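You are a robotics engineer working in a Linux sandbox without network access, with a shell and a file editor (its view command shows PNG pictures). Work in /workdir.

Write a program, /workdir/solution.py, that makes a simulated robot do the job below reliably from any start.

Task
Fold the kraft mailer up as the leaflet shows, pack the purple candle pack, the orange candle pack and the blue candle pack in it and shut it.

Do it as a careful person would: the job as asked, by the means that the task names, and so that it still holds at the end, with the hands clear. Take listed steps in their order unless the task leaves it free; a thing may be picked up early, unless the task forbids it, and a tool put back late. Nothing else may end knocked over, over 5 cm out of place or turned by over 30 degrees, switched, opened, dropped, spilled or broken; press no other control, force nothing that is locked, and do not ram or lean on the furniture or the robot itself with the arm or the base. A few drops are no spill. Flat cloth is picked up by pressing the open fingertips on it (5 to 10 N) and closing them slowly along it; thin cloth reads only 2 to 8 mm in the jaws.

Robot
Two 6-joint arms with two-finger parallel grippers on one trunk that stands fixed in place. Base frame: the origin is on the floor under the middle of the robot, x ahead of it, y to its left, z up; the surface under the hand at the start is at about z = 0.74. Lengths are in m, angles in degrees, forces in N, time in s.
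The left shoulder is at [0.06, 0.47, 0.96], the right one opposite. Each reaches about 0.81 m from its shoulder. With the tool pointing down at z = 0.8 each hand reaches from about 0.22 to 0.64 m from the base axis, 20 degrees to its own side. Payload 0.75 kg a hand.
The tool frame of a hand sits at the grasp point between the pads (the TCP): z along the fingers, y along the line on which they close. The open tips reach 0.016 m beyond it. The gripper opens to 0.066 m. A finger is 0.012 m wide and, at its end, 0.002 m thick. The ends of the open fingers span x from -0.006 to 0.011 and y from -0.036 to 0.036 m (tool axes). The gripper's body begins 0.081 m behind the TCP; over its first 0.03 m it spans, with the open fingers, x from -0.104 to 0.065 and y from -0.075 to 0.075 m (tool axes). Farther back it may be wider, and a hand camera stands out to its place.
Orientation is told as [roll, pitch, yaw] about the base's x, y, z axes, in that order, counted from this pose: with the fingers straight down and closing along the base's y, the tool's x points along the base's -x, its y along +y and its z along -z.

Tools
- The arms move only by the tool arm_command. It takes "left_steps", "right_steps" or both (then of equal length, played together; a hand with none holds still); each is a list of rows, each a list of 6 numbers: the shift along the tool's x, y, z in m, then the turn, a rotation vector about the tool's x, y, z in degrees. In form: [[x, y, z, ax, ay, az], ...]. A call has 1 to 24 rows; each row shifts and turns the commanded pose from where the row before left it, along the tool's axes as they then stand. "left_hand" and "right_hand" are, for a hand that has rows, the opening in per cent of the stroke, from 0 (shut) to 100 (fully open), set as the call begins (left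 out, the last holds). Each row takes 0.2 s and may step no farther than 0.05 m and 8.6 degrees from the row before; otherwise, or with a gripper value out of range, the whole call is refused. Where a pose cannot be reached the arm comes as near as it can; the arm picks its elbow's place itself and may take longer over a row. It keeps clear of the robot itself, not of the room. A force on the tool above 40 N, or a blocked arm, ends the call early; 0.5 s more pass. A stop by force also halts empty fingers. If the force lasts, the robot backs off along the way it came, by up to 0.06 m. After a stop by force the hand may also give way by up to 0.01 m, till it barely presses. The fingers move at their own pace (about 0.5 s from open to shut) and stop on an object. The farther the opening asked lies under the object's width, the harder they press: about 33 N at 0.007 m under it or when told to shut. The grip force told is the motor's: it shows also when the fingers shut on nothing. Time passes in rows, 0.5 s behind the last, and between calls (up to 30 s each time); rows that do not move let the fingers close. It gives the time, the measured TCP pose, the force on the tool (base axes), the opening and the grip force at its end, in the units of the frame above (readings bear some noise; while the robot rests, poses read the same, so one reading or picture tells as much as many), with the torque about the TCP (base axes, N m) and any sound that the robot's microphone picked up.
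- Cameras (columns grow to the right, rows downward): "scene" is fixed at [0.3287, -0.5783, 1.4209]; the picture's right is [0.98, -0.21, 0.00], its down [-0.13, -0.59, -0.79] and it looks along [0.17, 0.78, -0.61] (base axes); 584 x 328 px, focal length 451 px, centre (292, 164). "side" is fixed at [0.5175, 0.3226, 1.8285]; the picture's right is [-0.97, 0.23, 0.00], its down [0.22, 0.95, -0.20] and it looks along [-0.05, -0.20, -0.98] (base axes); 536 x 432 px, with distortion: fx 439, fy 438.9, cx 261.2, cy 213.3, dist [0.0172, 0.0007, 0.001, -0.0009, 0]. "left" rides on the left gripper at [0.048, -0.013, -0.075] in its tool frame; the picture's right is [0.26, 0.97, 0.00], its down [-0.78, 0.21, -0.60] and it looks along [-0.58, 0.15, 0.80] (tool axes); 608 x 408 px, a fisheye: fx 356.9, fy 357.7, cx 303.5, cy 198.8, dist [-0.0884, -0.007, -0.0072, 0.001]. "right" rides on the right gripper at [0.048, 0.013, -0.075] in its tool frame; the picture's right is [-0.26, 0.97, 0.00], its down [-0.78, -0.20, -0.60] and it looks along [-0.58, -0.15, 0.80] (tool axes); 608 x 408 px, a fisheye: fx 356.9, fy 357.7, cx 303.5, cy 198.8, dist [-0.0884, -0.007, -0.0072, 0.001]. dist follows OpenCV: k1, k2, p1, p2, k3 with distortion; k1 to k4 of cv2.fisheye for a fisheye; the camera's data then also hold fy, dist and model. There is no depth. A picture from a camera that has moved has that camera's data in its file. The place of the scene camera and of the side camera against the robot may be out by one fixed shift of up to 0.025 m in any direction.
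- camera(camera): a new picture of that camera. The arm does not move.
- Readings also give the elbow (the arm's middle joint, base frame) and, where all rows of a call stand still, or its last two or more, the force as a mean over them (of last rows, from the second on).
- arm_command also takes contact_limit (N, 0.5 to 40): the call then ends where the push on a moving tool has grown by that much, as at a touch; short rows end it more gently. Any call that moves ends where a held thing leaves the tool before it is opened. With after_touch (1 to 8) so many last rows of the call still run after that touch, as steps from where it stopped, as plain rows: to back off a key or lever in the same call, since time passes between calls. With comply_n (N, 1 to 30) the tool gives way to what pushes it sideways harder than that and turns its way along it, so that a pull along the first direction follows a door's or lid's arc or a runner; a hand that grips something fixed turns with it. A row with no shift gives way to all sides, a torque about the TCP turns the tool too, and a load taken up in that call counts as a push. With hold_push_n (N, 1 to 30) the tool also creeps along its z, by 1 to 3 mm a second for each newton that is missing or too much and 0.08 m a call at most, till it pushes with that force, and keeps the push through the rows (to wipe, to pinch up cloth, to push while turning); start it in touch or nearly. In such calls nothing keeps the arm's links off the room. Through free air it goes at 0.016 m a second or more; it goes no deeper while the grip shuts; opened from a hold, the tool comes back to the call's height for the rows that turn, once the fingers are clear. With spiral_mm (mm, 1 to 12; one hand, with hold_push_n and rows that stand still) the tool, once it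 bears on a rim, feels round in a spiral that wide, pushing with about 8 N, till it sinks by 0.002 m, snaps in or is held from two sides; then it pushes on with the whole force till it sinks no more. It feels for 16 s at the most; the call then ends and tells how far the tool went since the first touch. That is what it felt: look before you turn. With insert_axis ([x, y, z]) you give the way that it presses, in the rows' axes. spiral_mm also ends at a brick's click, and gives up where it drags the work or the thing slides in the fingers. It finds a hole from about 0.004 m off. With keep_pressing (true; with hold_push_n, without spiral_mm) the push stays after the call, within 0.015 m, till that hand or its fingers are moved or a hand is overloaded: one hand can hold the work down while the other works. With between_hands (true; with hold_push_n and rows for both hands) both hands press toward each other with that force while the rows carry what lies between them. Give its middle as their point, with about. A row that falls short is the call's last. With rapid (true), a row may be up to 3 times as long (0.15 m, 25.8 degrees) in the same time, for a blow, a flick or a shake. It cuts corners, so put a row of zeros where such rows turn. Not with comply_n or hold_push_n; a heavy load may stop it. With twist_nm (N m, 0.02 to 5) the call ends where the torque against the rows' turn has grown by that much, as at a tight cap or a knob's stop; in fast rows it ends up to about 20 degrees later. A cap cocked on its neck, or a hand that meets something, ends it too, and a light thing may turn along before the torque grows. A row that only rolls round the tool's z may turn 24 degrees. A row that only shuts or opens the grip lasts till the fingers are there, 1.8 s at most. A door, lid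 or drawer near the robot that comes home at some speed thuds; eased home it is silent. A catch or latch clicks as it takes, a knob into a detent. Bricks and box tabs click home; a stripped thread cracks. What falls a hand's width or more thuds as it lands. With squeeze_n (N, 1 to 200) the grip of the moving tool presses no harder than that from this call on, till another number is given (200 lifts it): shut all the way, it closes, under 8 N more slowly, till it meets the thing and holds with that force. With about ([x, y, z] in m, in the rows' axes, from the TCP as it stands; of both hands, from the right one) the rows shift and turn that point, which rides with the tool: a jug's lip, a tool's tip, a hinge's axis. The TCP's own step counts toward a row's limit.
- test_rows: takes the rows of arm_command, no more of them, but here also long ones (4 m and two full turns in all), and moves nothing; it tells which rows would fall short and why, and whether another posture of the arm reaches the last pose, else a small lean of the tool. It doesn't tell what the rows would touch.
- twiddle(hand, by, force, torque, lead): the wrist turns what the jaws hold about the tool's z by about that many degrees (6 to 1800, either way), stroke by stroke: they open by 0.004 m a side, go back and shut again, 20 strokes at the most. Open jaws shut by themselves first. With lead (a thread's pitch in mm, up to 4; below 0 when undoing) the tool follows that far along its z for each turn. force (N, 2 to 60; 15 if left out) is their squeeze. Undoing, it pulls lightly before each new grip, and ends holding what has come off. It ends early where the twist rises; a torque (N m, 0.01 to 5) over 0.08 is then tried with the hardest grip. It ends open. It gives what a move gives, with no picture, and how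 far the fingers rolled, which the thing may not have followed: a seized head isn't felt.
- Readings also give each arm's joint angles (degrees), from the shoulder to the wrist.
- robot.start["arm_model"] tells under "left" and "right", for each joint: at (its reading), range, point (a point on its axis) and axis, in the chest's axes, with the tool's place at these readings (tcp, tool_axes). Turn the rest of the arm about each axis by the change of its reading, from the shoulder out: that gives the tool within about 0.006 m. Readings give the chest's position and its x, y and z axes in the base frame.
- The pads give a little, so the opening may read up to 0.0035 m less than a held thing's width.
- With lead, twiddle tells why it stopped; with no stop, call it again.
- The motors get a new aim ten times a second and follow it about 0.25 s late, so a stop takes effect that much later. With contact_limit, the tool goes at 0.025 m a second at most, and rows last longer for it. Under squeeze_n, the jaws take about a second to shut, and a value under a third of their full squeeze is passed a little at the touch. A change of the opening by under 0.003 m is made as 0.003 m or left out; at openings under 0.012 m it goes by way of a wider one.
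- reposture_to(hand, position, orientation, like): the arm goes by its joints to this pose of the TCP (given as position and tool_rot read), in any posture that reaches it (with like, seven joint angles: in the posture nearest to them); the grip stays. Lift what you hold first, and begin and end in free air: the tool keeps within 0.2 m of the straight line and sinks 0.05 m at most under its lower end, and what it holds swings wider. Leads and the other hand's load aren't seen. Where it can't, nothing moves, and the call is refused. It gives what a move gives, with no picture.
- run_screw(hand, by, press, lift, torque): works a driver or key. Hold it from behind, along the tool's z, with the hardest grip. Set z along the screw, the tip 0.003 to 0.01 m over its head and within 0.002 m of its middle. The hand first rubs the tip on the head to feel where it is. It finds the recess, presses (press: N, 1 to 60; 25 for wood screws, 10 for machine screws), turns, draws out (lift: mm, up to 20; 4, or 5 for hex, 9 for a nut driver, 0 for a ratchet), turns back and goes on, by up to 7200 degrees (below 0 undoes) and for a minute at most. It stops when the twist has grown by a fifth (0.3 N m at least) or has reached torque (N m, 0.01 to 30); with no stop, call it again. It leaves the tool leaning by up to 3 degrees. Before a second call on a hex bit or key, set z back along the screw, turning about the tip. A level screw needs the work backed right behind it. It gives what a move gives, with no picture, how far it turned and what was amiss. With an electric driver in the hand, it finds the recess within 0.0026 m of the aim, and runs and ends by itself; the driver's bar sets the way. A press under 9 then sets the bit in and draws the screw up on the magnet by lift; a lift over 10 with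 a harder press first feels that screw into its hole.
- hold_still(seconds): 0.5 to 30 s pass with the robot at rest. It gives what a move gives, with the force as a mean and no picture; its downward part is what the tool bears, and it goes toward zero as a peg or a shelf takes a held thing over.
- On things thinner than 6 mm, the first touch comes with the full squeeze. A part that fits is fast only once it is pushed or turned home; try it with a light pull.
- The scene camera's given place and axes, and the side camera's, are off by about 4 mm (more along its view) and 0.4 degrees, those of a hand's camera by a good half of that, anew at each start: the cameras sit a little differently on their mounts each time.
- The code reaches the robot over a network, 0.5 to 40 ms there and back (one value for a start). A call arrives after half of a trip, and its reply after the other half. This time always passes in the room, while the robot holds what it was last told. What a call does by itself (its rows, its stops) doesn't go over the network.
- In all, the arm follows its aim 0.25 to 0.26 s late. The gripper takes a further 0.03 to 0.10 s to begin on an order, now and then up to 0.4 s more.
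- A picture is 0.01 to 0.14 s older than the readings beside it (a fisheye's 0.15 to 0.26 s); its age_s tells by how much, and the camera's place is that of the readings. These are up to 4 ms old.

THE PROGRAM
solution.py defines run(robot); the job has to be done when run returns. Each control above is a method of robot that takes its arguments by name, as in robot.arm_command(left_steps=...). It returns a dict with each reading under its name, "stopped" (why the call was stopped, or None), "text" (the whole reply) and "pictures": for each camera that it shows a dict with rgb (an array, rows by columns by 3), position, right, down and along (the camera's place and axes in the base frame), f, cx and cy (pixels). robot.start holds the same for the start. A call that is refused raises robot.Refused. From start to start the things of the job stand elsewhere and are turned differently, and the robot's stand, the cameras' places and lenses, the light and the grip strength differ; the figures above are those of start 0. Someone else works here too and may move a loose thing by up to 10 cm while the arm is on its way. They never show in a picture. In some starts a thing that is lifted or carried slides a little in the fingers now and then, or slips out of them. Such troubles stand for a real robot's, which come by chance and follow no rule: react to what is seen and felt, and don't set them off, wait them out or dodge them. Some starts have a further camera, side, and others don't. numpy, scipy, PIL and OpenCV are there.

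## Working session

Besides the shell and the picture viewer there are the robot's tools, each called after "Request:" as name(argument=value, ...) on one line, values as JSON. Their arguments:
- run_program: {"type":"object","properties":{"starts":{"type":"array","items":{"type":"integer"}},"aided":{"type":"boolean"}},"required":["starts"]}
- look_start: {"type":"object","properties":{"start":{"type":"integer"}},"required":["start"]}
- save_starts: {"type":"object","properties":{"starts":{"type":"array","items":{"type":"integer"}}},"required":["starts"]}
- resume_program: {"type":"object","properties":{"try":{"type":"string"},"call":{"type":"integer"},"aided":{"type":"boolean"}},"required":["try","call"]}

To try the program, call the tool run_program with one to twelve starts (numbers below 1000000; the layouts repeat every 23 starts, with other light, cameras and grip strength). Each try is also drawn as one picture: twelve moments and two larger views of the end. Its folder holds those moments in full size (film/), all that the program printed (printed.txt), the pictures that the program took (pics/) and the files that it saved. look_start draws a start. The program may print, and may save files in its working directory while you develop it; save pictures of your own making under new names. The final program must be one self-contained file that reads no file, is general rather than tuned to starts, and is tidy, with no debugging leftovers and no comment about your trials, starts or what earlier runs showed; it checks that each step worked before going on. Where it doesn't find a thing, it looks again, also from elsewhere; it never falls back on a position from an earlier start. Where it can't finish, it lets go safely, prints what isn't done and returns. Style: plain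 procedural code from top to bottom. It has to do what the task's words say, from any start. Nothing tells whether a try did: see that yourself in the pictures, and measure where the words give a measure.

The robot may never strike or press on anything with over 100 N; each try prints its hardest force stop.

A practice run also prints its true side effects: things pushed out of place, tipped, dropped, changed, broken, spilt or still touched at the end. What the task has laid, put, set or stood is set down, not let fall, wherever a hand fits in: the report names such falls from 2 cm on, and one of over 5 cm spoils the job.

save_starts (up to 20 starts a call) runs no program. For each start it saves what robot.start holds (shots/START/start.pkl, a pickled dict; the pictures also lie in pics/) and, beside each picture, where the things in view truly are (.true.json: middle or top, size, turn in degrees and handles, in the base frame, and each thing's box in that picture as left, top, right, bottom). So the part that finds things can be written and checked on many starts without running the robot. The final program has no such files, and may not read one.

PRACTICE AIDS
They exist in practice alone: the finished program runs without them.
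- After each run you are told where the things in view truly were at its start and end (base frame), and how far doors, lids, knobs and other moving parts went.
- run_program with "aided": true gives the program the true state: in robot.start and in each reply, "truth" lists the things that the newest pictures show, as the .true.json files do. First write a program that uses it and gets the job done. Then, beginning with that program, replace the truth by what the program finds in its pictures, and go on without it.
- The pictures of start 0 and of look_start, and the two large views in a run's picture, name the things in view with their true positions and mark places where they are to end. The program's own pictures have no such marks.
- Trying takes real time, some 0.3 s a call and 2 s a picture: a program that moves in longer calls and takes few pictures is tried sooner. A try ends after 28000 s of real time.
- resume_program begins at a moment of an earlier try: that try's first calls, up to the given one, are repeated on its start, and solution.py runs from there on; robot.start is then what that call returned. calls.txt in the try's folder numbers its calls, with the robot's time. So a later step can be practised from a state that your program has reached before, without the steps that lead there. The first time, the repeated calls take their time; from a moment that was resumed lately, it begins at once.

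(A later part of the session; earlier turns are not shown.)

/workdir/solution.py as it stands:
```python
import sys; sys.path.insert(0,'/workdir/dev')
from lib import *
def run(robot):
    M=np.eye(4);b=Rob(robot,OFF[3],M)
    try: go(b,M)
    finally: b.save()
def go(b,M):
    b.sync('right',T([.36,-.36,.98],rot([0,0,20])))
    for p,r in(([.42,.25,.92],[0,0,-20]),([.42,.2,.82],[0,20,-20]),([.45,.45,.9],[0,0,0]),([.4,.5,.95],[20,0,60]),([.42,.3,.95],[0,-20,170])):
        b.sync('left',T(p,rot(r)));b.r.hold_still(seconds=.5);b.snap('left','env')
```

View /workdir/m1.png

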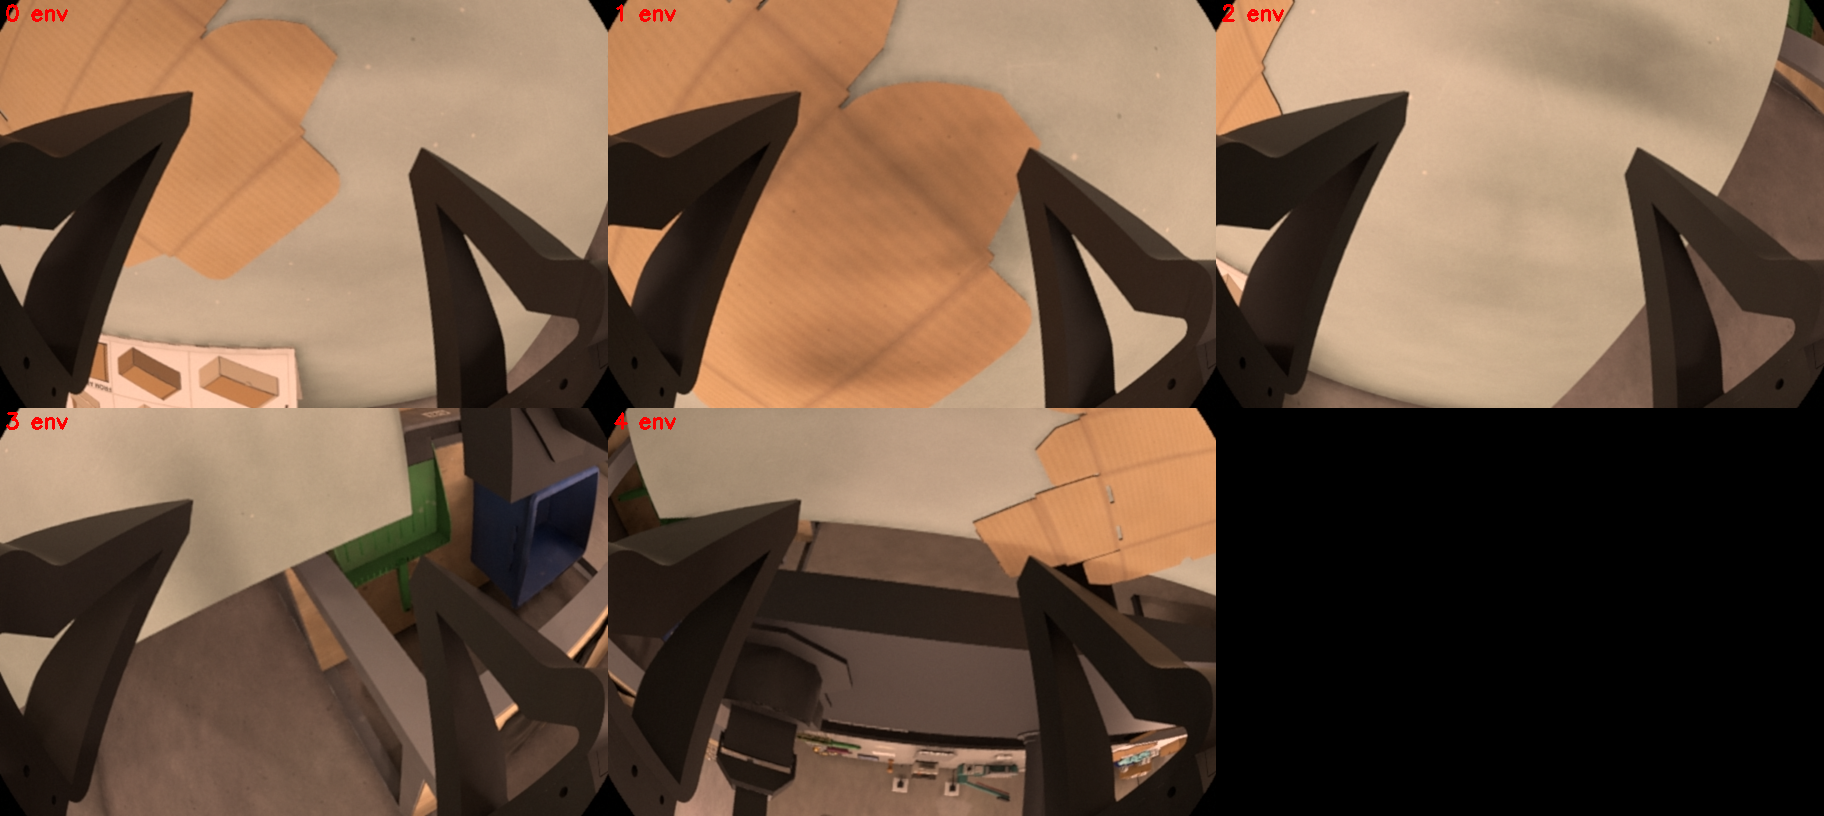

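```bash
cd /workdir; ls; ls dev runs; cat dev/lib.py
```

```text
dev
geo.py
m1.png
m2.png
m3.png
pics
runs
shots
solution.py
start0
dev:
__pycache__
cam.py
lib.py
mont.py
t1.py
t2.py
t3.py
t4.py
t5.py
t6.py
t7.py
t8.py
vis.py

runs:
003_start0
004_start3
005_start12
005_start22
005_start3
006_start3
007_start3
008_start3
009_start3
010_start3
011_start3
012_start3
013_start3
014_start3
015_start3
016_start3
017_start3
018_start3
019_start3
020_start3
import numpy as np, os, sys, time, pickle, cv2
from scipy.spatial.transform import Rotation as Rot
np.set_printoptions(precision=4,suppress=True,linewidth=200)
R0=np.diag([-1.,1,-1])
def rot(rpy): return Rot.from_euler('xyz',rpy,degrees=True).as_matrix()@R0
def rpy(R): return Rot.from_matrix(R@R0).as_euler('xyz',degrees=True)
def rv(v): return Rot.from_rotvec(v).as_matrix()
def Rz(a): return rv([0,0,np.radians(a)])
def Ry(a): return rv([0,np.radians(a),0])
def Rx(a): return rv([np.radians(a),0,0])
def T(p,R):
    M=np.eye(4);M[:3,:3]=R;M[:3,3]=p;return M
def meas(r,h): return T(r[h+'_position'],rot(r[h+'_tool_rot']))
def rows_between(A,B,n):
    w=Rot.from_matrix(A[:3,:3].T@B[:3,:3]).as_rotvec();R=A[:3,:3];out=[]
    for i in range(n):
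        out.append([float(x) for x in list(R.T@(B[:3,3]-A[:3,3])/n)+list(np.degrees(w)/n)]);R=R@rv(w/n)
    return out
def nrows(A,B,step,ang=8):
    w=Rot.from_matrix(A[:3,:3].T@B[:3,:3]).magnitude()
    return int(max(1,np.ceil(np.linalg.norm(B[:3,3]-A[:3,3])/step),np.ceil(np.degrees(w)/ang)))
class Bot:
    def __init__(s,robot):
        s.r=robot;s.last=robot.start;s.cmd={h:meas(robot.start,h) for h in('left','right')};s.log=[];s.verbose=True
    def move(s,step=.03,ang=8,**kw):
        tg={h:kw.pop(h) for h in('left','right') if h in kw}
        tg={h:(v if isinstance(v,list) else [v]) for h,v in tg.items()}
        rows={h:[] for h in tg};cur={h:s.cmd[h] for h in tg}
        for i in range(len(next(iter(tg.values())))):
            n=max(nrows(cur[h],tg[h][i],step,ang) for h in tg)
            for h in tg: rows[h]+=rows_between(cur[h],tg[h][i],n);cur[h]=tg[h][i]
        N=len(next(iter(rows.values())))
        for k in range(0,N,24):
            r=s.r.arm_command(**{h+'_steps':rows[h][k:k+24] for h in tg},**kw);s.last=r
            if r['stopped']: break
        for h in tg:
            s.cmd[h]=cur[h]
            if s.verbose: print(' ',h,cur[h][:3,3],np.round(rpy(cur[h][:3,:3]),1),'err',np.round(1000*(np.array(r[h+'_position'])-cur[h][:3,3]),1),'F',r[h+'_contact_force'],'gap',r[h+'_finger_gap'],'t',r['clock'])
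        extra=[l for l in r['text'].split('\n') if not l.startswith(('left','right','chest','clock','truth'))]
        if extra or r['stopped']: print('   !!',r['stopped'],extra)
        if r['stopped']:
            for h in tg: s.cmd[h]=meas(r,h)
        return r
    def snap(s,cam,tag=''):
        r=s.r.camera(camera=cam)
        s.log.append(dict(tag=tag,cam=cam,pic=r['pictures'][cam],truth=r.get('truth'),read={k:v for k,v in s.last.items() if k not in('pictures','truth')},cmd=dict(s.cmd)))
        return r
    def save(s): pickle.dump(dict(log=s.log,start={k:v for k,v in s.r.start.items()}),open('log.pkl','wb'))
def mailer(truth):
    m=[t for t in truth if t['name']=='kraft mailer'][0]
    return T([m['centre'][0],m['centre'][1],0.74],Rz(m['yaw']))
def angles(truth): return {t['name'][13:]:t['now'] for t in truth if 'now' in t}


SH={'left':np.array([.06,.47,.96]),'right':np.array([.06,-.47,.96])}
SG={'left':np.array([-1,1,1,-1,1,-1.]),'right':np.ones(6)}
LIM=np.radians([[-175,175],[-104,70],[2,178],[-175,175],[-105,126],[-175,175]])
def joints(r,h): return np.radians(np.array(r[h+'_joint angles'])[[0,1,3,4,5,6]])*SG[h]
def _ry(a): c,s=np.cos(a),np.sin(a);return np.array([[c,0,s],[0,1,0],[-s,0,c]])
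def _rz(a): c,s=np.cos(a),np.sin(a);return np.array([[c,-s,0],[s,c,0],[0,0,1]])
def fk(h,q,full=False):
    R1=_rz(q[0]);R2=R1@_ry(q[1]);e=SH[h]+R2@[.0595,0,.3];R3=R2@_ry(q[2]);w=e+.3*R3[:,2]
    R4=R3@_rz(q[3]);R5=R4@_ry(q[4]);R6=R5@_rz(q[5]);M=T(w+.2*R6[:,2],R6)
    if not full: return M
    pts=np.array([SH[h],SH[h],e,w,w,w]);ax=np.array([R1[:,2],R2[:,1],R3[:,1],R4[:,2],R5[:,1],R6[:,2]])
    return M,np.vstack([np.cross(ax,M[:3,3]-pts).T,ax.T]),pts,ax
def ik(h,M,flip=False):
    w=M[:3,3]-.2*M[:3,2]-SH[h];r=np.hypot(w[0],w[1]);d=np.hypot(r,w[2]);a=np.hypot(.0595,.3);o=np.arctan2(.0595,.3)
    c=(d*d-a*a-.09)/(.6*a)
    if abs(c)>1: return None
    g=np.arccos(c);q1=np.arctan2(w[1],w[0]);q2=np.arctan2(r,w[2])-np.arctan2(.3*np.sin(g),a+.3*c)-o;q3=g+o
    W=(_rz(q1)@_ry(q2+q3)).T@M[:3,:3];s=-1 if flip else 1
    return np.array([q1,q2,q3,np.arctan2(s*W[1,2],s*W[0,2]),s*np.arccos(np.clip(W[2,2],-1,1)),np.arctan2(s*W[2,1],-s*W[2,0])])
def ok(q,m=4): return q is not None and np.all(q>LIM[:,0]+np.radians(m)) and np.all(q<LIM[:,1]-np.radians(m)) and q[2]>np.radians(22) and abs(q[4])>np.radians(10)
def jpath(h,A,B,step=.04,ang=7.5):
    qa,qb=ik(h,A),ik(h,B);n=max(nrows(A,B,step,ang),int(np.ceil(np.degrees(np.abs(qb-qa).max())/12)))
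    while True:
        P=[A]+[fk(h,qa+(qb-qa)*(i+1)/n) for i in range(n-1)]+[B]
        if all(nrows(P[i],P[i+1],step,ang)==1 for i in range(n)): return P[1:]
        n+=1

def grav(h,q):
    M,J,pts,ax=fk(h,q,True)
    ms=[(0.8,pts[1]*.3+pts[2]*.7,2),(.7,(pts[2]+pts[3])/2,4),(.3,pts[3]+.04*M[:3,2],5),(.6,pts[3]+.11*M[:3,2]-.015*M[:3,0],6)]
    return np.array([sum(np.cross(p-pts[j],[0,0,-9.81*m])@ax[j] for m,p,k in ms if j<k) for j in range(6)])
KJ=np.array([110,230,230,50,100,13.])
def band(h,q):
    """lead of the command over the joint at which it starts to move down / up"""
    G=grav(h,q)
    m=np.array([0,-.53,.40,-.05,.06,0])+np.array([0,-.119,-.225,-.66,-.51,.86])*G
    f=np.maximum(0,np.array([.23,-.06,.25,.05,.03,.34])+np.array([0,.097,.036,.35,.21,-1.])*np.abs(G))
    return np.radians(m-f),np.radians(m+f)
OFF={3:{'left':[-0.5,-0.1,0.1,0.2,-1.4,0.3],'right':[0.6,0.3,-0.2,-2.2,0.9,-1.1]},22:{'left':[-1.3,.8,-.5,4.5,.6,.7],'right':[1.4,.1,-.3,-2.2,-1.7,.3]},12:{'left':[-.2,-.2,.2,-1.3,-2.3,-2],'right':[-1.1,-.1,-.1,3.2,-.1,2.1]}}
HANDS=('left','right')
class Rob:
    def __init__(s,robot,off,M=None):
        s.r=robot;s.last=robot.start;s.off={h:np.radians(off[h]) for h in HANDS};s.log=[];s.calls=[];s.M=M;s.out=open('out.txt','w')
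        s.cmd={h:meas(robot.start,h) for h in HANDS};s.des={h:s.q(h) for h in HANDS};s.lead={h:np.zeros(6) for h in HANDS};s.n=0;s.F={h:np.zeros(3) for h in HANDS}
    def p(s,*a): print(*a,file=s.out,flush=True)
    def q(s,h): return ik(h,meas(s.last,h),s.last[h+'_joint angles'][5]<0)+s.off[h]
    def push(s,h,q): return fk(h,q,True)[1][:3].T@s.F[h]/KJ
    def sync(s,h,A):
        q=ik(h,A);B=fk(h,q-s.off[h]);s.last=s.r.reposture_to(hand=h,position=B[:3,3].tolist(),orientation=rpy(B[:3,:3]).tolist());s.n+=1
        s.cmd[h]=B;s.des[h]=s.q(h);s.lead[h]=q-s.des[h];s.p('sync',h,np.degrees(s.lead[h]).round(2),np.degrees(band(h,q)).round(2).tolist(),s.last['clock'])
    def pose(s,h): return fk(h,s.q(h))
    def send(s,Q,**kw):
        """Q: hand -> list of true joint vectors, one per row"""
        rows={h:[] for h in Q}
        for qs in zip(*Q.values()):
            B={}
            for h,q in zip(Q,qs):
                lo,hi=band(h,q);s.lead[h]=np.clip(s.lead[h]+4*(q-s.des[h]),lo,hi);s.des[h]=q
                B[h]=fk(h,q-s.off[h]+s.lead[h]+s.push(h,q))
            n=max(nrows(s.cmd[h],B[h],.049,8.5) for h in Q)
            for h in Q: rows[h]+=rows_between(s.cmd[h],B[h],n);s.cmd[h]=B[h]
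        N=len(next(iter(rows.values())))
        for k in range(0,N,24):
            r=s.r.arm_command(**{h+'_steps':rows[h][k:k+24] for h in rows},**kw);s.last=r;s.n+=1
            extra=[l for l in r['text'].split('\n') if not l.startswith(('left','right','chest','clock','truth','stops so'))]
            s.calls.append((dict(s.cmd),{k:v for k,v in r.items() if k not in('pictures','truth')}))
            if extra or r['stopped']: s.p('   !!',r['stopped'],extra)
            if r['stopped']:
                for h in HANDS: s.cmd[h]=meas(r,h);s.des[h]=s.q(h);s.lead[h]*=0
                break
        return r
    def move(s,step=.025,ang=6,joint=False,**kw):
        tg={h:kw.pop(h) for h in HANDS if h in kw}
        tg={h:(v if isinstance(v,list) else [v]) for h,v in tg.items()}
        Q={h:[] for h in tg};cur={h:s.des[h] for h in tg}
        for i in range(len(next(iter(tg.values())))):
            A={h:fk(h,cur[h]) for h in tg};qb={h:ik(h,tg[h][i]) for h in tg}
            for h in tg:
                if not ok(qb[h],2): s.p('NOT OK',h,None if qb[h] is None else np.degrees(qb[h]).round());raise RuntimeError('reach')
            n=max(max(nrows(A[h],tg[h][i],step,ang),int(np.ceil(np.degrees(np.abs(qb[h]-cur[h]).max())/10))) for h in tg)
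            while True:
                q={}
                for h in tg:
                    B=tg[h][i];w=Rot.from_matrix(A[h][:3,:3].T@B[:3,:3]).as_rotvec()
                    q[h]=[cur[h]+(qb[h]-cur[h])*t if joint else ik(h,T(A[h][:3,3]+(B[:3,3]-A[h][:3,3])*t,A[h][:3,:3]@rv(w*t))) for t in np.arange(1,n+1)/n]
                if all(nrows(fk(h,a),fk(h,b),step*1.01,ang*1.01)==1 for h in tg for a,b in zip([cur[h]]+q[h],q[h])): break
                n+=1
            for h in tg: Q[h]+=q[h];cur[h]=qb[h]
        return s.send(Q,**kw)
    def settle(s,*hs,n=3,tol=.001):
        for i in range(n):
            rows={}
            for h in hs:
                e=s.des[h]-s.q(h)
                if np.linalg.norm(fk(h,s.des[h])[:3,3]-s.pose(h)[:3,3])<tol: continue
                lo,hi=band(h,s.des[h]);d=s.lead[h]+e;mid=(lo+hi)/2;w=(hi-lo)/2*.8
                s.lead[h]=np.where(np.abs(e)<np.radians(.05),s.lead[h],np.where(e>0,np.maximum(d,mid+w),np.minimum(d,mid-w)))
                B=fk(h,s.des[h]-s.off[h]+s.lead[h]);rows[h+'_steps']=rows_between(s.cmd[h],B,2);s.cmd[h]=B
            if not rows: break
            s.last=s.r.arm_command(**rows);s.n+=1
    def grip(s,**kw):
        k={}
        for h in HANDS:
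            if h in kw: k[h+'_steps']=[[0]*6]*3;k[h+'_hand']=kw.pop(h)
        s.last=s.r.arm_command(**k,**kw);s.n+=1
    def say(s,tag,*hs,tip=(.002,0,.018)):
        for h in hs:
            Mi=np.linalg.inv(s.M);a=(Mi@s.pose(h)@np.r_[tip,1])[:3]*1000;d=(Mi@fk(h,s.des[h])@np.r_[tip,1])[:3]*1000
            s.p('#%d'%s.n,tag,h[0],'at',a.round(1),'err',(a-d).round(1),'F',(Mi[:3,:3]@s.last[h+'_contact_force']).round(1),'gap',s.last[h+'_finger_gap'],'q',np.degrees(s.q(h)).round().astype(int))
    def snap(s,cam,tag=''):
        r=s.r.camera(camera=cam);s.n+=1
        s.log.append(dict(tag=tag,cam=cam,pic=r['pictures'][cam],truth=r.get('truth'),read={k:v for k,v in s.last.items() if k not in('pictures','truth')},pose={h:s.pose(h) for h in HANDS}))
        if r.get('truth'):
            m=[t for t in r['truth'] if t['name']=='kraft mailer']
            s.p('#%d'%s.n,tag,cam,m and (m[0]['centre'],m[0]['yaw'],m[0]['tilt']),{''.join(w[0] for w in k.split()):round(v) for k,v in angles(r['truth']).items() if abs(v)>.5})
            if m: s.Mnow=mailer(r['truth'])
        return r
    def save(s): pickle.dump(dict(log=s.log,calls=s.calls),open('log.pkl','wb'))
def tool(M,tip,z,y,off=(.002,0,.018)):
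    """pose with tool point off at tip (mm, mailer frame), tool z along z and closing along y"""
    z=np.array(z,float);z/=np.linalg.norm(z);y=np.array(y,float);y-=z*(y@z);y/=np.linalg.norm(y);R=np.c_[np.cross(y,z),y,z]
    return M@T(np.array(tip)/1000-R@off,R)
def lean(tilt,az): return np.array([np.sin(np.radians(tilt))*np.cos(np.radians(az)),np.sin(np.radians(tilt))*np.sin(np.radians(az)),-np.cos(np.radians(tilt))])

def parts(g):
    """boxes (lo, hi) in mm in the tool frame"""
    P=[((-22,-76,-102),(20,76,-72)),((-35,-45,-135),(25,45,-100)),((-106,-23,-140),(-55,23,-88)),((-60,-25,-140),(-20,25,-104)),((17,-28,-100),(66,28,-70)),((-25,-35,-225),(25,35,-135))]
    for s in(1,-1):
        for z0 in np.arange(-72,18,10):
            d=min(68,18-z0);y=sorted([s*(g/2+.09*max(0,8-z0)),s*(g/2+2+.37*d)])
            P.append(((-3-.42*d,y[0],z0),(7+.28*d,y[1],z0+10)))
    return np.array(P,float)/1000
def cloud(h,q,g):
    M,J,pts,ax=fk(h,q,True);P=[]
    for lo,hi in parts(g):
        n=np.ceil((hi-lo)/.012).astype(int)+1
        P.append(np.stack(np.meshgrid(*[np.linspace(lo[i],hi[i],n[i]) for i in range(3)]),-1).reshape(-1,3))
    P=np.vstack(P)@M[:3,:3].T+M[:3,3];u=(pts[3]-pts[2])/.3;a=ax[4];c=np.cross(u,a)
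    F=[pts[3]-u*t+a*i+c*j for t in np.arange(0,.3,.015) for i in(-.033,0,.033) for j in(-.024,0,.024)]
    return np.vstack([P,F])
def apart(ql,gl,qr,gr):
    from scipy.spatial import cKDTree
    return 1000*cKDTree(cloud('left',ql,gl)).query(cloud('right',qr,gr))[0].min()
```

```bash
cd /workdir; cat runs/015_start3/solution.py; echo ------; cat runs/017_start3/solution.py; echo -----; cat runs/019_start3/solution.py; echo ----; cat dev/vis.py; echo ----; cat dev/cam.py; cat dev/mont.py
```

```text
import sys; sys.path.insert(0,'/workdir/dev')
from lib import *
def run(robot):
    M=T([.362,.038,.74],Rz(-51));b=Rob(robot,OFF[3],M)
    try: go(b,M)
    finally: b.save()
def pz(M,x,y,z,a,g,s=-1):
    return tool(M,(x,y,z),lean(a,0),s*lean(a+90,0),(.002,-s*g/2000,.018))
def go(b,M):
    h='right'
    b.sync('left',T([.36,.36,.95],rot([0,0,-20])))
    b.sync(h,pz(M,91,-81,100,-2,62))
    def press(x,g,a=-2):
        b.move(right=pz(b.M,x,-81,20,a,g),right_hand=g/.66)
        b.move(right=pz(b.M,x,-81,2,a,g),step=.006)
        b.F[h]=np.array([0,0,-16.]);b.move(right=pz(b.M,x,-81,3,a,g),step=.006);b.say('press',h,tip=(.002,g/2000,.018))
    def free(x,a,g,g2):
        b.grip(right=g2/.66);b.F[h]*=0;b.move(right=T(b.pose(h)[:3,3]+[0,0,.004],b.pose(h)[:3,:3]));b.move(right=T(b.pose(h)[:3,3]-.06*b.pose(h)[:3,2],b.pose(h)[:3,:3]));b.snap(h,'free');b.M=b.Mnow
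        b.move(right=pz(b.M,x,-81,80,-2,62))
    for top in(55,):
        press(88,65)
        b.grip(right=0,squeeze_n=4);b.grip(right=0);g=b.last['right_finger_gap']*1000;B=(.002,g/2000,.018);b.say('squeeze',h,tip=B)
        x=(np.linalg.inv(b.M)@b.pose(h)@np.r_[B,1])[0]*1000
        for a in (10,20,30,40,50,top):
            b.move(right=pz(b.M,x,-81,3,a,g),ang=3);g=b.last['right_finger_gap']*1000;B=(.002,g/2000,.018);b.say('rot',h,tip=B);r=b.snap(h,'rot%d'%a)
        b.snap('scene')
        free(x,top,g,66)
    b.r.hold_still(seconds=10);b.snap(h,'later')
    b.move(right=T([.36,-.12,.92],Rz(0)@rot([0,0,0])),joint=True)
    b.move(left=T([.36,.2,.98],rot([-60,0,0])),joint=True);b.snap('left','hand')
    b.move(right=T([.36,-.12,.92],rot([0,0,90])),joint=True);b.snap('left','hand')
------
import sys; sys.path.insert(0,'/workdir/dev')
from lib import *
def run(robot):
    robot.start.update(robot.hold_still(seconds=.5))
    M=T([.329,.081,.74],Rz(-51));b=Rob(robot,OFF[3],M)
    try: go(b,M)
    finally: b.save()
def pz(M,x,y,z,a,g,s=-1):
    return tool(M,(x,y,z),lean(a,0),s*lean(a+90,0),(.002,-s*g/2000,.018))
def on(M,th,r,tilt=None,g=0):
    return pz(M,99.8+r*np.cos(np.radians(th)),-85,1.5+r*np.sin(np.radians(th)),th-90 if tilt is None else tilt,g)
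def go(b,M):
    h='right';th=26
    b.sync(h,pz(M,175,-85,90,-55,0))
    b.move(right=on(M,26,70,-55),right_hand=24/.66)
    b.move(right=on(M,26,28,-55));b.snap(h,'under')
    b.grip(right=0,squeeze_n=15);b.snap(h,'pinch');b.say('pinch',h)
    M2=T([.39,-.04,.74],Rz(-51))
    b.move(right=on(M2,35,28));b.snap(h,'moved');b.M=M2
    for top in(70,90,110,130,146):
        b.grip(right=0,squeeze_n=15)
        b.move(right=[on(b.M,t,28) for t in np.linspace(max(th,35),top,8)],ang=7);b.say('held',h);b.snap(h,'held%d'%top)
        th=max(35,.55*(top-10))
        b.move(right=[on(b.M,t,28) for t in np.linspace(top,th,8)],ang=7)
        b.grip(right=30/.66);r=b.snap(h,'free');b.M=b.Mnow
    b.r.hold_still(seconds=20);b.snap(h,'later');b.snap('scene')
-----
import sys; sys.path.insert(0,'/workdir/dev')
from lib import *
def run(robot):
    robot.start.update(robot.hold_still(seconds=.5))
    M=T([.372,-.058,.74],Rz(-51));b=Rob(robot,OFF[3],M)
    try: go(b,M)
    finally: b.save()
def pz(M,x,y,z,a,g,s=-1):
    return tool(M,(x,y,z),lean(a,0),s*lean(a+90,0),(.002,-s*g/2000,.018))
def on(M,th,r,tilt=None,g=0,dz=0,t=0):
    c,s=np.cos(np.radians(th)),np.sin(np.radians(th))
    return pz(M,99.8+r*c+t*s,-85,1.5+r*s-t*c+dz,th-90 if tilt is None else tilt,g)
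def go(b,M):
    h='right';th=75
    b.sync(h,on(M,75,70))
    b.move(right=on(M,75,28),right_hand=30/.66)
    b.grip(right=0,squeeze_n=25);b.snap(h,'pinch')
    for dz in(10,25,50,80):
        b.move(right=on(M,75,28,dz=dz));r=b.snap(h,'lift%d'%dz)
        b.p([(t['name'][13:],t['centre'][2],t.get('now')) for t in r['truth'] if 'now' in t])
    b.snap('scene')
    b.move(right=on(M,75,28));b.grip(right=30/.66);r=b.snap(h,'free');b.M=M=b.Mnow;th=angles(r['truth'])['right front ear']
    b.move(right=on(M,th,37));b.grip(right=0,squeeze_n=20)
    b.move(right=[on(M,t,37) for t in np.linspace(th,135,8)],ang=7);b.snap(h,'held')
    for g in(6,10,14,18,22): b.move(right=on(M,135,37,45,-g,t=1.5),right_hand=g/.66)
    b.snap(h,'opened')
    b.move(right=on(M,138,37,5,-22,t=1.5),ang=5);b.snap(h,'upright')
    for t in(150,160,170,176):
        b.move(right=on(M,t,37,5,-22,t=1.5),step=.004);b.say('flat',h,tip=(.002,-.011,.018));b.snap(h,'flat%d'%t)
    b.move(right=[on(M,t,37,5,-22,t=1.5) for t in np.linspace(176,85,12)]);b.move(right=on(M,85,80,0,-22,t=4));r=b.snap(h,'free');b.M=M=b.Mnow;th=angles(r['truth'])['right front ear']
    b.move(right=on(M,th,70),right_hand=30/.66);b.move(right=on(M,th,28));b.grip(right=0,squeeze_n=20)
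    for t0 in(60,35):
        b.grip(right=0);b.move(right=[on(M,t,28) for t in np.linspace(th,t0,6)],ang=7);b.snap(h,'back%d'%t0)
        b.move(right=[on(M,t,28) for t in np.linspace(t0,th-10,6)],ang=7);b.grip(right=40/.66);r=b.snap(h,'free');M=b.Mnow;th=angles(r['truth'])['right front ear']
        b.move(right=on(M,th,28))
    b.move(right=on(M,th,90))
----
from lib import *
from cam import *
from scipy import ndimage as ndi
HALF=[(0,-108.3),(5.5,-109.8),(9.5,-113.6),None,(12,-119),(99,-119),None,(102,-117.7),(127,-115.7),(149,-101.5),(149,-61),(145.5,-57.3),None,(151,-55.3),(169,-55.3),None,(172,-51.7),(239.3,-48),(239.3,-39),None,(239.3,-16),(239.3,16),None,(239.3,39),(239.3,48),(172,51.7),None,(169,55.3),(151,55.3),None,(145.5,57.3),(149,61),(149,101.5),(127,115.7),(108,117.3),None,(110,126.5),(125,138),(137,151),(149,168),(149,199.5),(95,219.5),None,(88,229),(88,266),(84.5,277),(77,283),(70,284.5),(0,284.5)]
TH=.003
def outline(half=None,ds=4):
    half=half or HALF;P=[];N=[]
    for a,b in zip(half,half[1:]):
        if a is None or b is None: continue
        a=np.array(a,float);b=np.array(b,float);L=np.linalg.norm(b-a);t=(b-a)/L;n=max(1,int(L/ds))
        for i in range(n):
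            for s in(1,-1):
                P.append((a+(b-a)*(i+.5)/n)*[s,1]);N.append([t[1]*s,-t[0]])
    return np.c_[np.array(P)/1000,np.zeros(len(P))],np.c_[np.array(N),np.zeros(len(P))]
def campose(p):
    R=np.array([p['right'],p['down'],p['along']]).T;u,_,v=np.linalg.svd(R);return T(p['position'],u@v)
def withpose(p,C):
    q=dict(p);q['position']=C[:3,3];q['right'],q['down'],q['along']=C[:3,:3].T;return q
def feat(rgb):
    f=cv2.GaussianBlur(rgb.astype(np.float32),(0,0),.8)
    return np.log(f[...,0]+6)-.5*np.log(f[...,2]+6)-.5*np.log(f[...,1]+6),f.mean(2)
def step(C,d): return C@T(d[:3],rv(d[3:]))
def pnp(pic,C,half=None,ranges=(45,35,25,16,10,6,4,3,3),dbg=None):
    """C: camera pose in the blank's frame"""
    P0,N=outline(half);k,g=feat(pic['rgb']);H,W=k.shape
    bright=np.percentile(g,80);bad=ndi.binary_dilation(ndi.binary_opening(g<.5*bright,iterations=3),iterations=3).astype(np.float32)
    for rg in ranges:
        P=P0.copy();P[:,2]=np.where(((C[:3,3]-P)*N).sum(1)>0,0,TH)
        q=withpose(pic,C);uv=project(q,P);tn=project(q,P+.001*np.cross([0,0,1],N))-uv
        n=np.c_[tn[:,1],-tn[:,0]];n/=np.linalg.norm(n,axis=1)[:,None];n*=np.sign(((project(q,P+.001*N)-uv)*n).sum(1))[:,None]
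        s=np.arange(-rg-4,rg+4.1,.5);X=(uv[:,None]+s[None,:,None]*n[:,None]).astype(np.float32)
        K=cv2.remap(k,X[...,0],X[...,1],cv2.INTER_LINEAR);B=cv2.remap(bad,X[...,0],X[...,1],cv2.INTER_LINEAR,borderValue=1)
        G=-ndi.gaussian_filter1d(K,2.5,axis=1,order=1)*(ndi.maximum_filter1d(B,7,axis=1)<.1)
        Gw=G*np.exp(-.5*(s/rg)**2);Gw[:,:8]=0;Gw[:,-8:]=0
        j=Gw.argmax(1).clip(1,len(s)-2);i=np.arange(len(j));a,b,c=G[i,j-1],G[i,j],G[i,j+1]
        good=(b>.018)&(b>=a*.97)&(b>=c*.97)&(a>0)&(c>0)&(((P-C[:3,3])@C[:3,2])>.02)
        e=s[j]+.5*np.clip(.5*(a-c)/(a-2*b+c-1e-9),-1,1)
        J=np.stack([((project(withpose(pic,step(C,d)),P)-uv)*n).sum(1)/1e-5 for d in np.eye(6)*1e-5],1)
        J,e=J[good],e[good]
        if len(e)<15: return C,None
        pr=np.diag(1/np.array([.02]*3+[.1]*3)**2)*(max(1,rg/3)**2*4 if rg>5 else .3)
        d=np.zeros(6)
        for it in range(8):
            r=e-J@d;w=1/(1+(r/max(.6,rg/5))**2);A=(J.T*w)@J+pr;d=np.linalg.solve(A,(J.T*w)@e)
        C=step(C,d)
    if dbg is not None:
        im=pic['rgb'].copy()
        for u,gd in zip(uv,good):
            if 0<=u[0]<W and 0<=u[1]<H: im[int(u[1]+.5)%H,int(u[0]+.5)%W]=(0,0,255) if gd else (255,0,0)
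        dbg.append(im)
    vis=(B[:,len(s)//2]<.1).sum()
    return C,dict(n=int((abs(r)<1.5).sum()),vis=int(vis),rms=float(np.sqrt((w*r*r).sum()/w.sum())),cov=np.linalg.inv(A))
def montage(ims,f,cols=3,scale=1):
    ims=[cv2.resize(i,None,fx=scale,fy=scale,interpolation=cv2.INTER_AREA if scale<1 else cv2.INTER_CUBIC) for i in ims]
    h=max(i.shape[0] for i in ims);w=max(i.shape[1] for i in ims);rows=-(-len(ims)//cols)
    W=np.zeros((h*rows,w*cols,3),np.uint8)
    for k,i in enumerate(ims): W[h*(k//cols):h*(k//cols)+i.shape[0],w*(k%cols):w*(k%cols)+i.shape[1]]=i
    cv2.imwrite(f,W[...,::-1])
----
import numpy as np, cv2, json, pickle, glob
def project(pic,P):
    P=np.asarray(P,float)
    d=P-np.array(pic['position'])
    R=np.array([pic['right'],pic['down'],pic['along']])
    c=d@R.T
    x,y=c[...,0]/c[...,2],c[...,1]/c[...,2]
    k=pic.get('dist');m=pic.get('model')
    if m=='fisheye':
        r=np.hypot(c[...,0],c[...,1])+1e-12;t=np.arctan2(r,c[...,2])
        td=t*(1+k[0]*t**2+k[1]*t**4+k[2]*t**6+k[3]*t**8)
        x,y=c[...,0]/r*td,c[...,1]/r*td
    elif k is not None:
        r2=x*x+y*y;g=1+k[0]*r2+k[1]*r2**2+k[4]*r2**3
        x,y=x*g+2*k[2]*x*y+k[3]*(r2+2*x*x),y*g+k[2]*(r2+2*y*y)+2*k[3]*x*y
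    return np.stack([pic['f']*x+pic['cx'],pic.get('fy',pic['f'])*y+pic['cy']],-1)
def ray(pic,uv):
    uv=np.asarray(uv,float).reshape(-1,1,2)
    K=np.array([[pic['f'],0,pic['cx']],[0,pic.get('fy',pic['f']),pic['cy']],[0,0,1]])
    k=pic.get('dist')
    if pic.get('model')=='fisheye': n=cv2.fisheye.undistortPoints(uv,K,np.array(k))
    else: n=cv2.undistortPoints(uv,K,np.array(k if k is not None else [0.]*5))
    n=n.reshape(-1,2)
    R=np.array([pic['right'],pic['down'],pic['along']])
    d=np.c_[n,np.ones(len(n))]@R
    return d/np.linalg.norm(d,axis=1)[:,None]
def tri(obs):
    A=np.zeros((3,3));b=np.zeros(3)
    for pic,uv in obs:
        d=ray(pic,uv)[0];M=np.eye(3)-np.outer(d,d);A+=M;b+=M@np.array(pic['position'])
    return np.linalg.solve(A,b)
def load(s): return pickle.load(open('/workdir/shots/%d/start.pkl'%s,'rb'))
def truth(s):
    th={}
    for f in glob.glob('/workdir/shots/%d/pics/*.true.json'%s):
        for t in json.load(open(f))['things']:
            k=t['name']
            if k=='candle pack': k+=str(t['centre'])
            th[k]=t
    return th
def loadpic(f):
    p=json.load(open(f[:-4]+'.json')); p['rgb']=cv2.imread(f)[...,::-1].copy(); return p
def rect(pic,c,yaw,x0,x1,y0,y1,res,z=0.743):
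    X,Y=np.meshgrid(np.arange(x0,x1,res),np.arange(y1,y0,-res))
    a=np.radians(yaw)
    P=np.stack([c[0]+X*np.cos(a)-Y*np.sin(a),c[1]+X*np.sin(a)+Y*np.cos(a),0*X+z],-1)
    uv=project(pic,P).astype(np.float32)
    return cv2.remap(pic['rgb'],uv[...,0],uv[...,1],cv2.INTER_CUBIC)
import sys;sys.path.insert(0,'/workdir/dev')
from vis import *
d=sys.argv[1];d=sorted(glob.glob('/workdir/runs/%03d_*'%int(d)))[0] if d.isdigit() else d
L=pickle.load(open(d+'/log.pkl','rb'))['log']
idx=eval(sys.argv[2]) if len(sys.argv)>2 else range(len(L))
ims=[]
for i in idx:
    im=L[i]['pic']['rgb'].copy();cv2.putText(im,'%d %s'%(i,L[i]['tag']),(5,20),0,.7,(255,0,0),2);ims.append(im)
montage(ims,'/workdir/m1.png',cols=int(sys.argv[3]) if len(sys.argv)>3 else 3,scale=float(sys.argv[4]) if len(sys.argv)>4 else .8)
```

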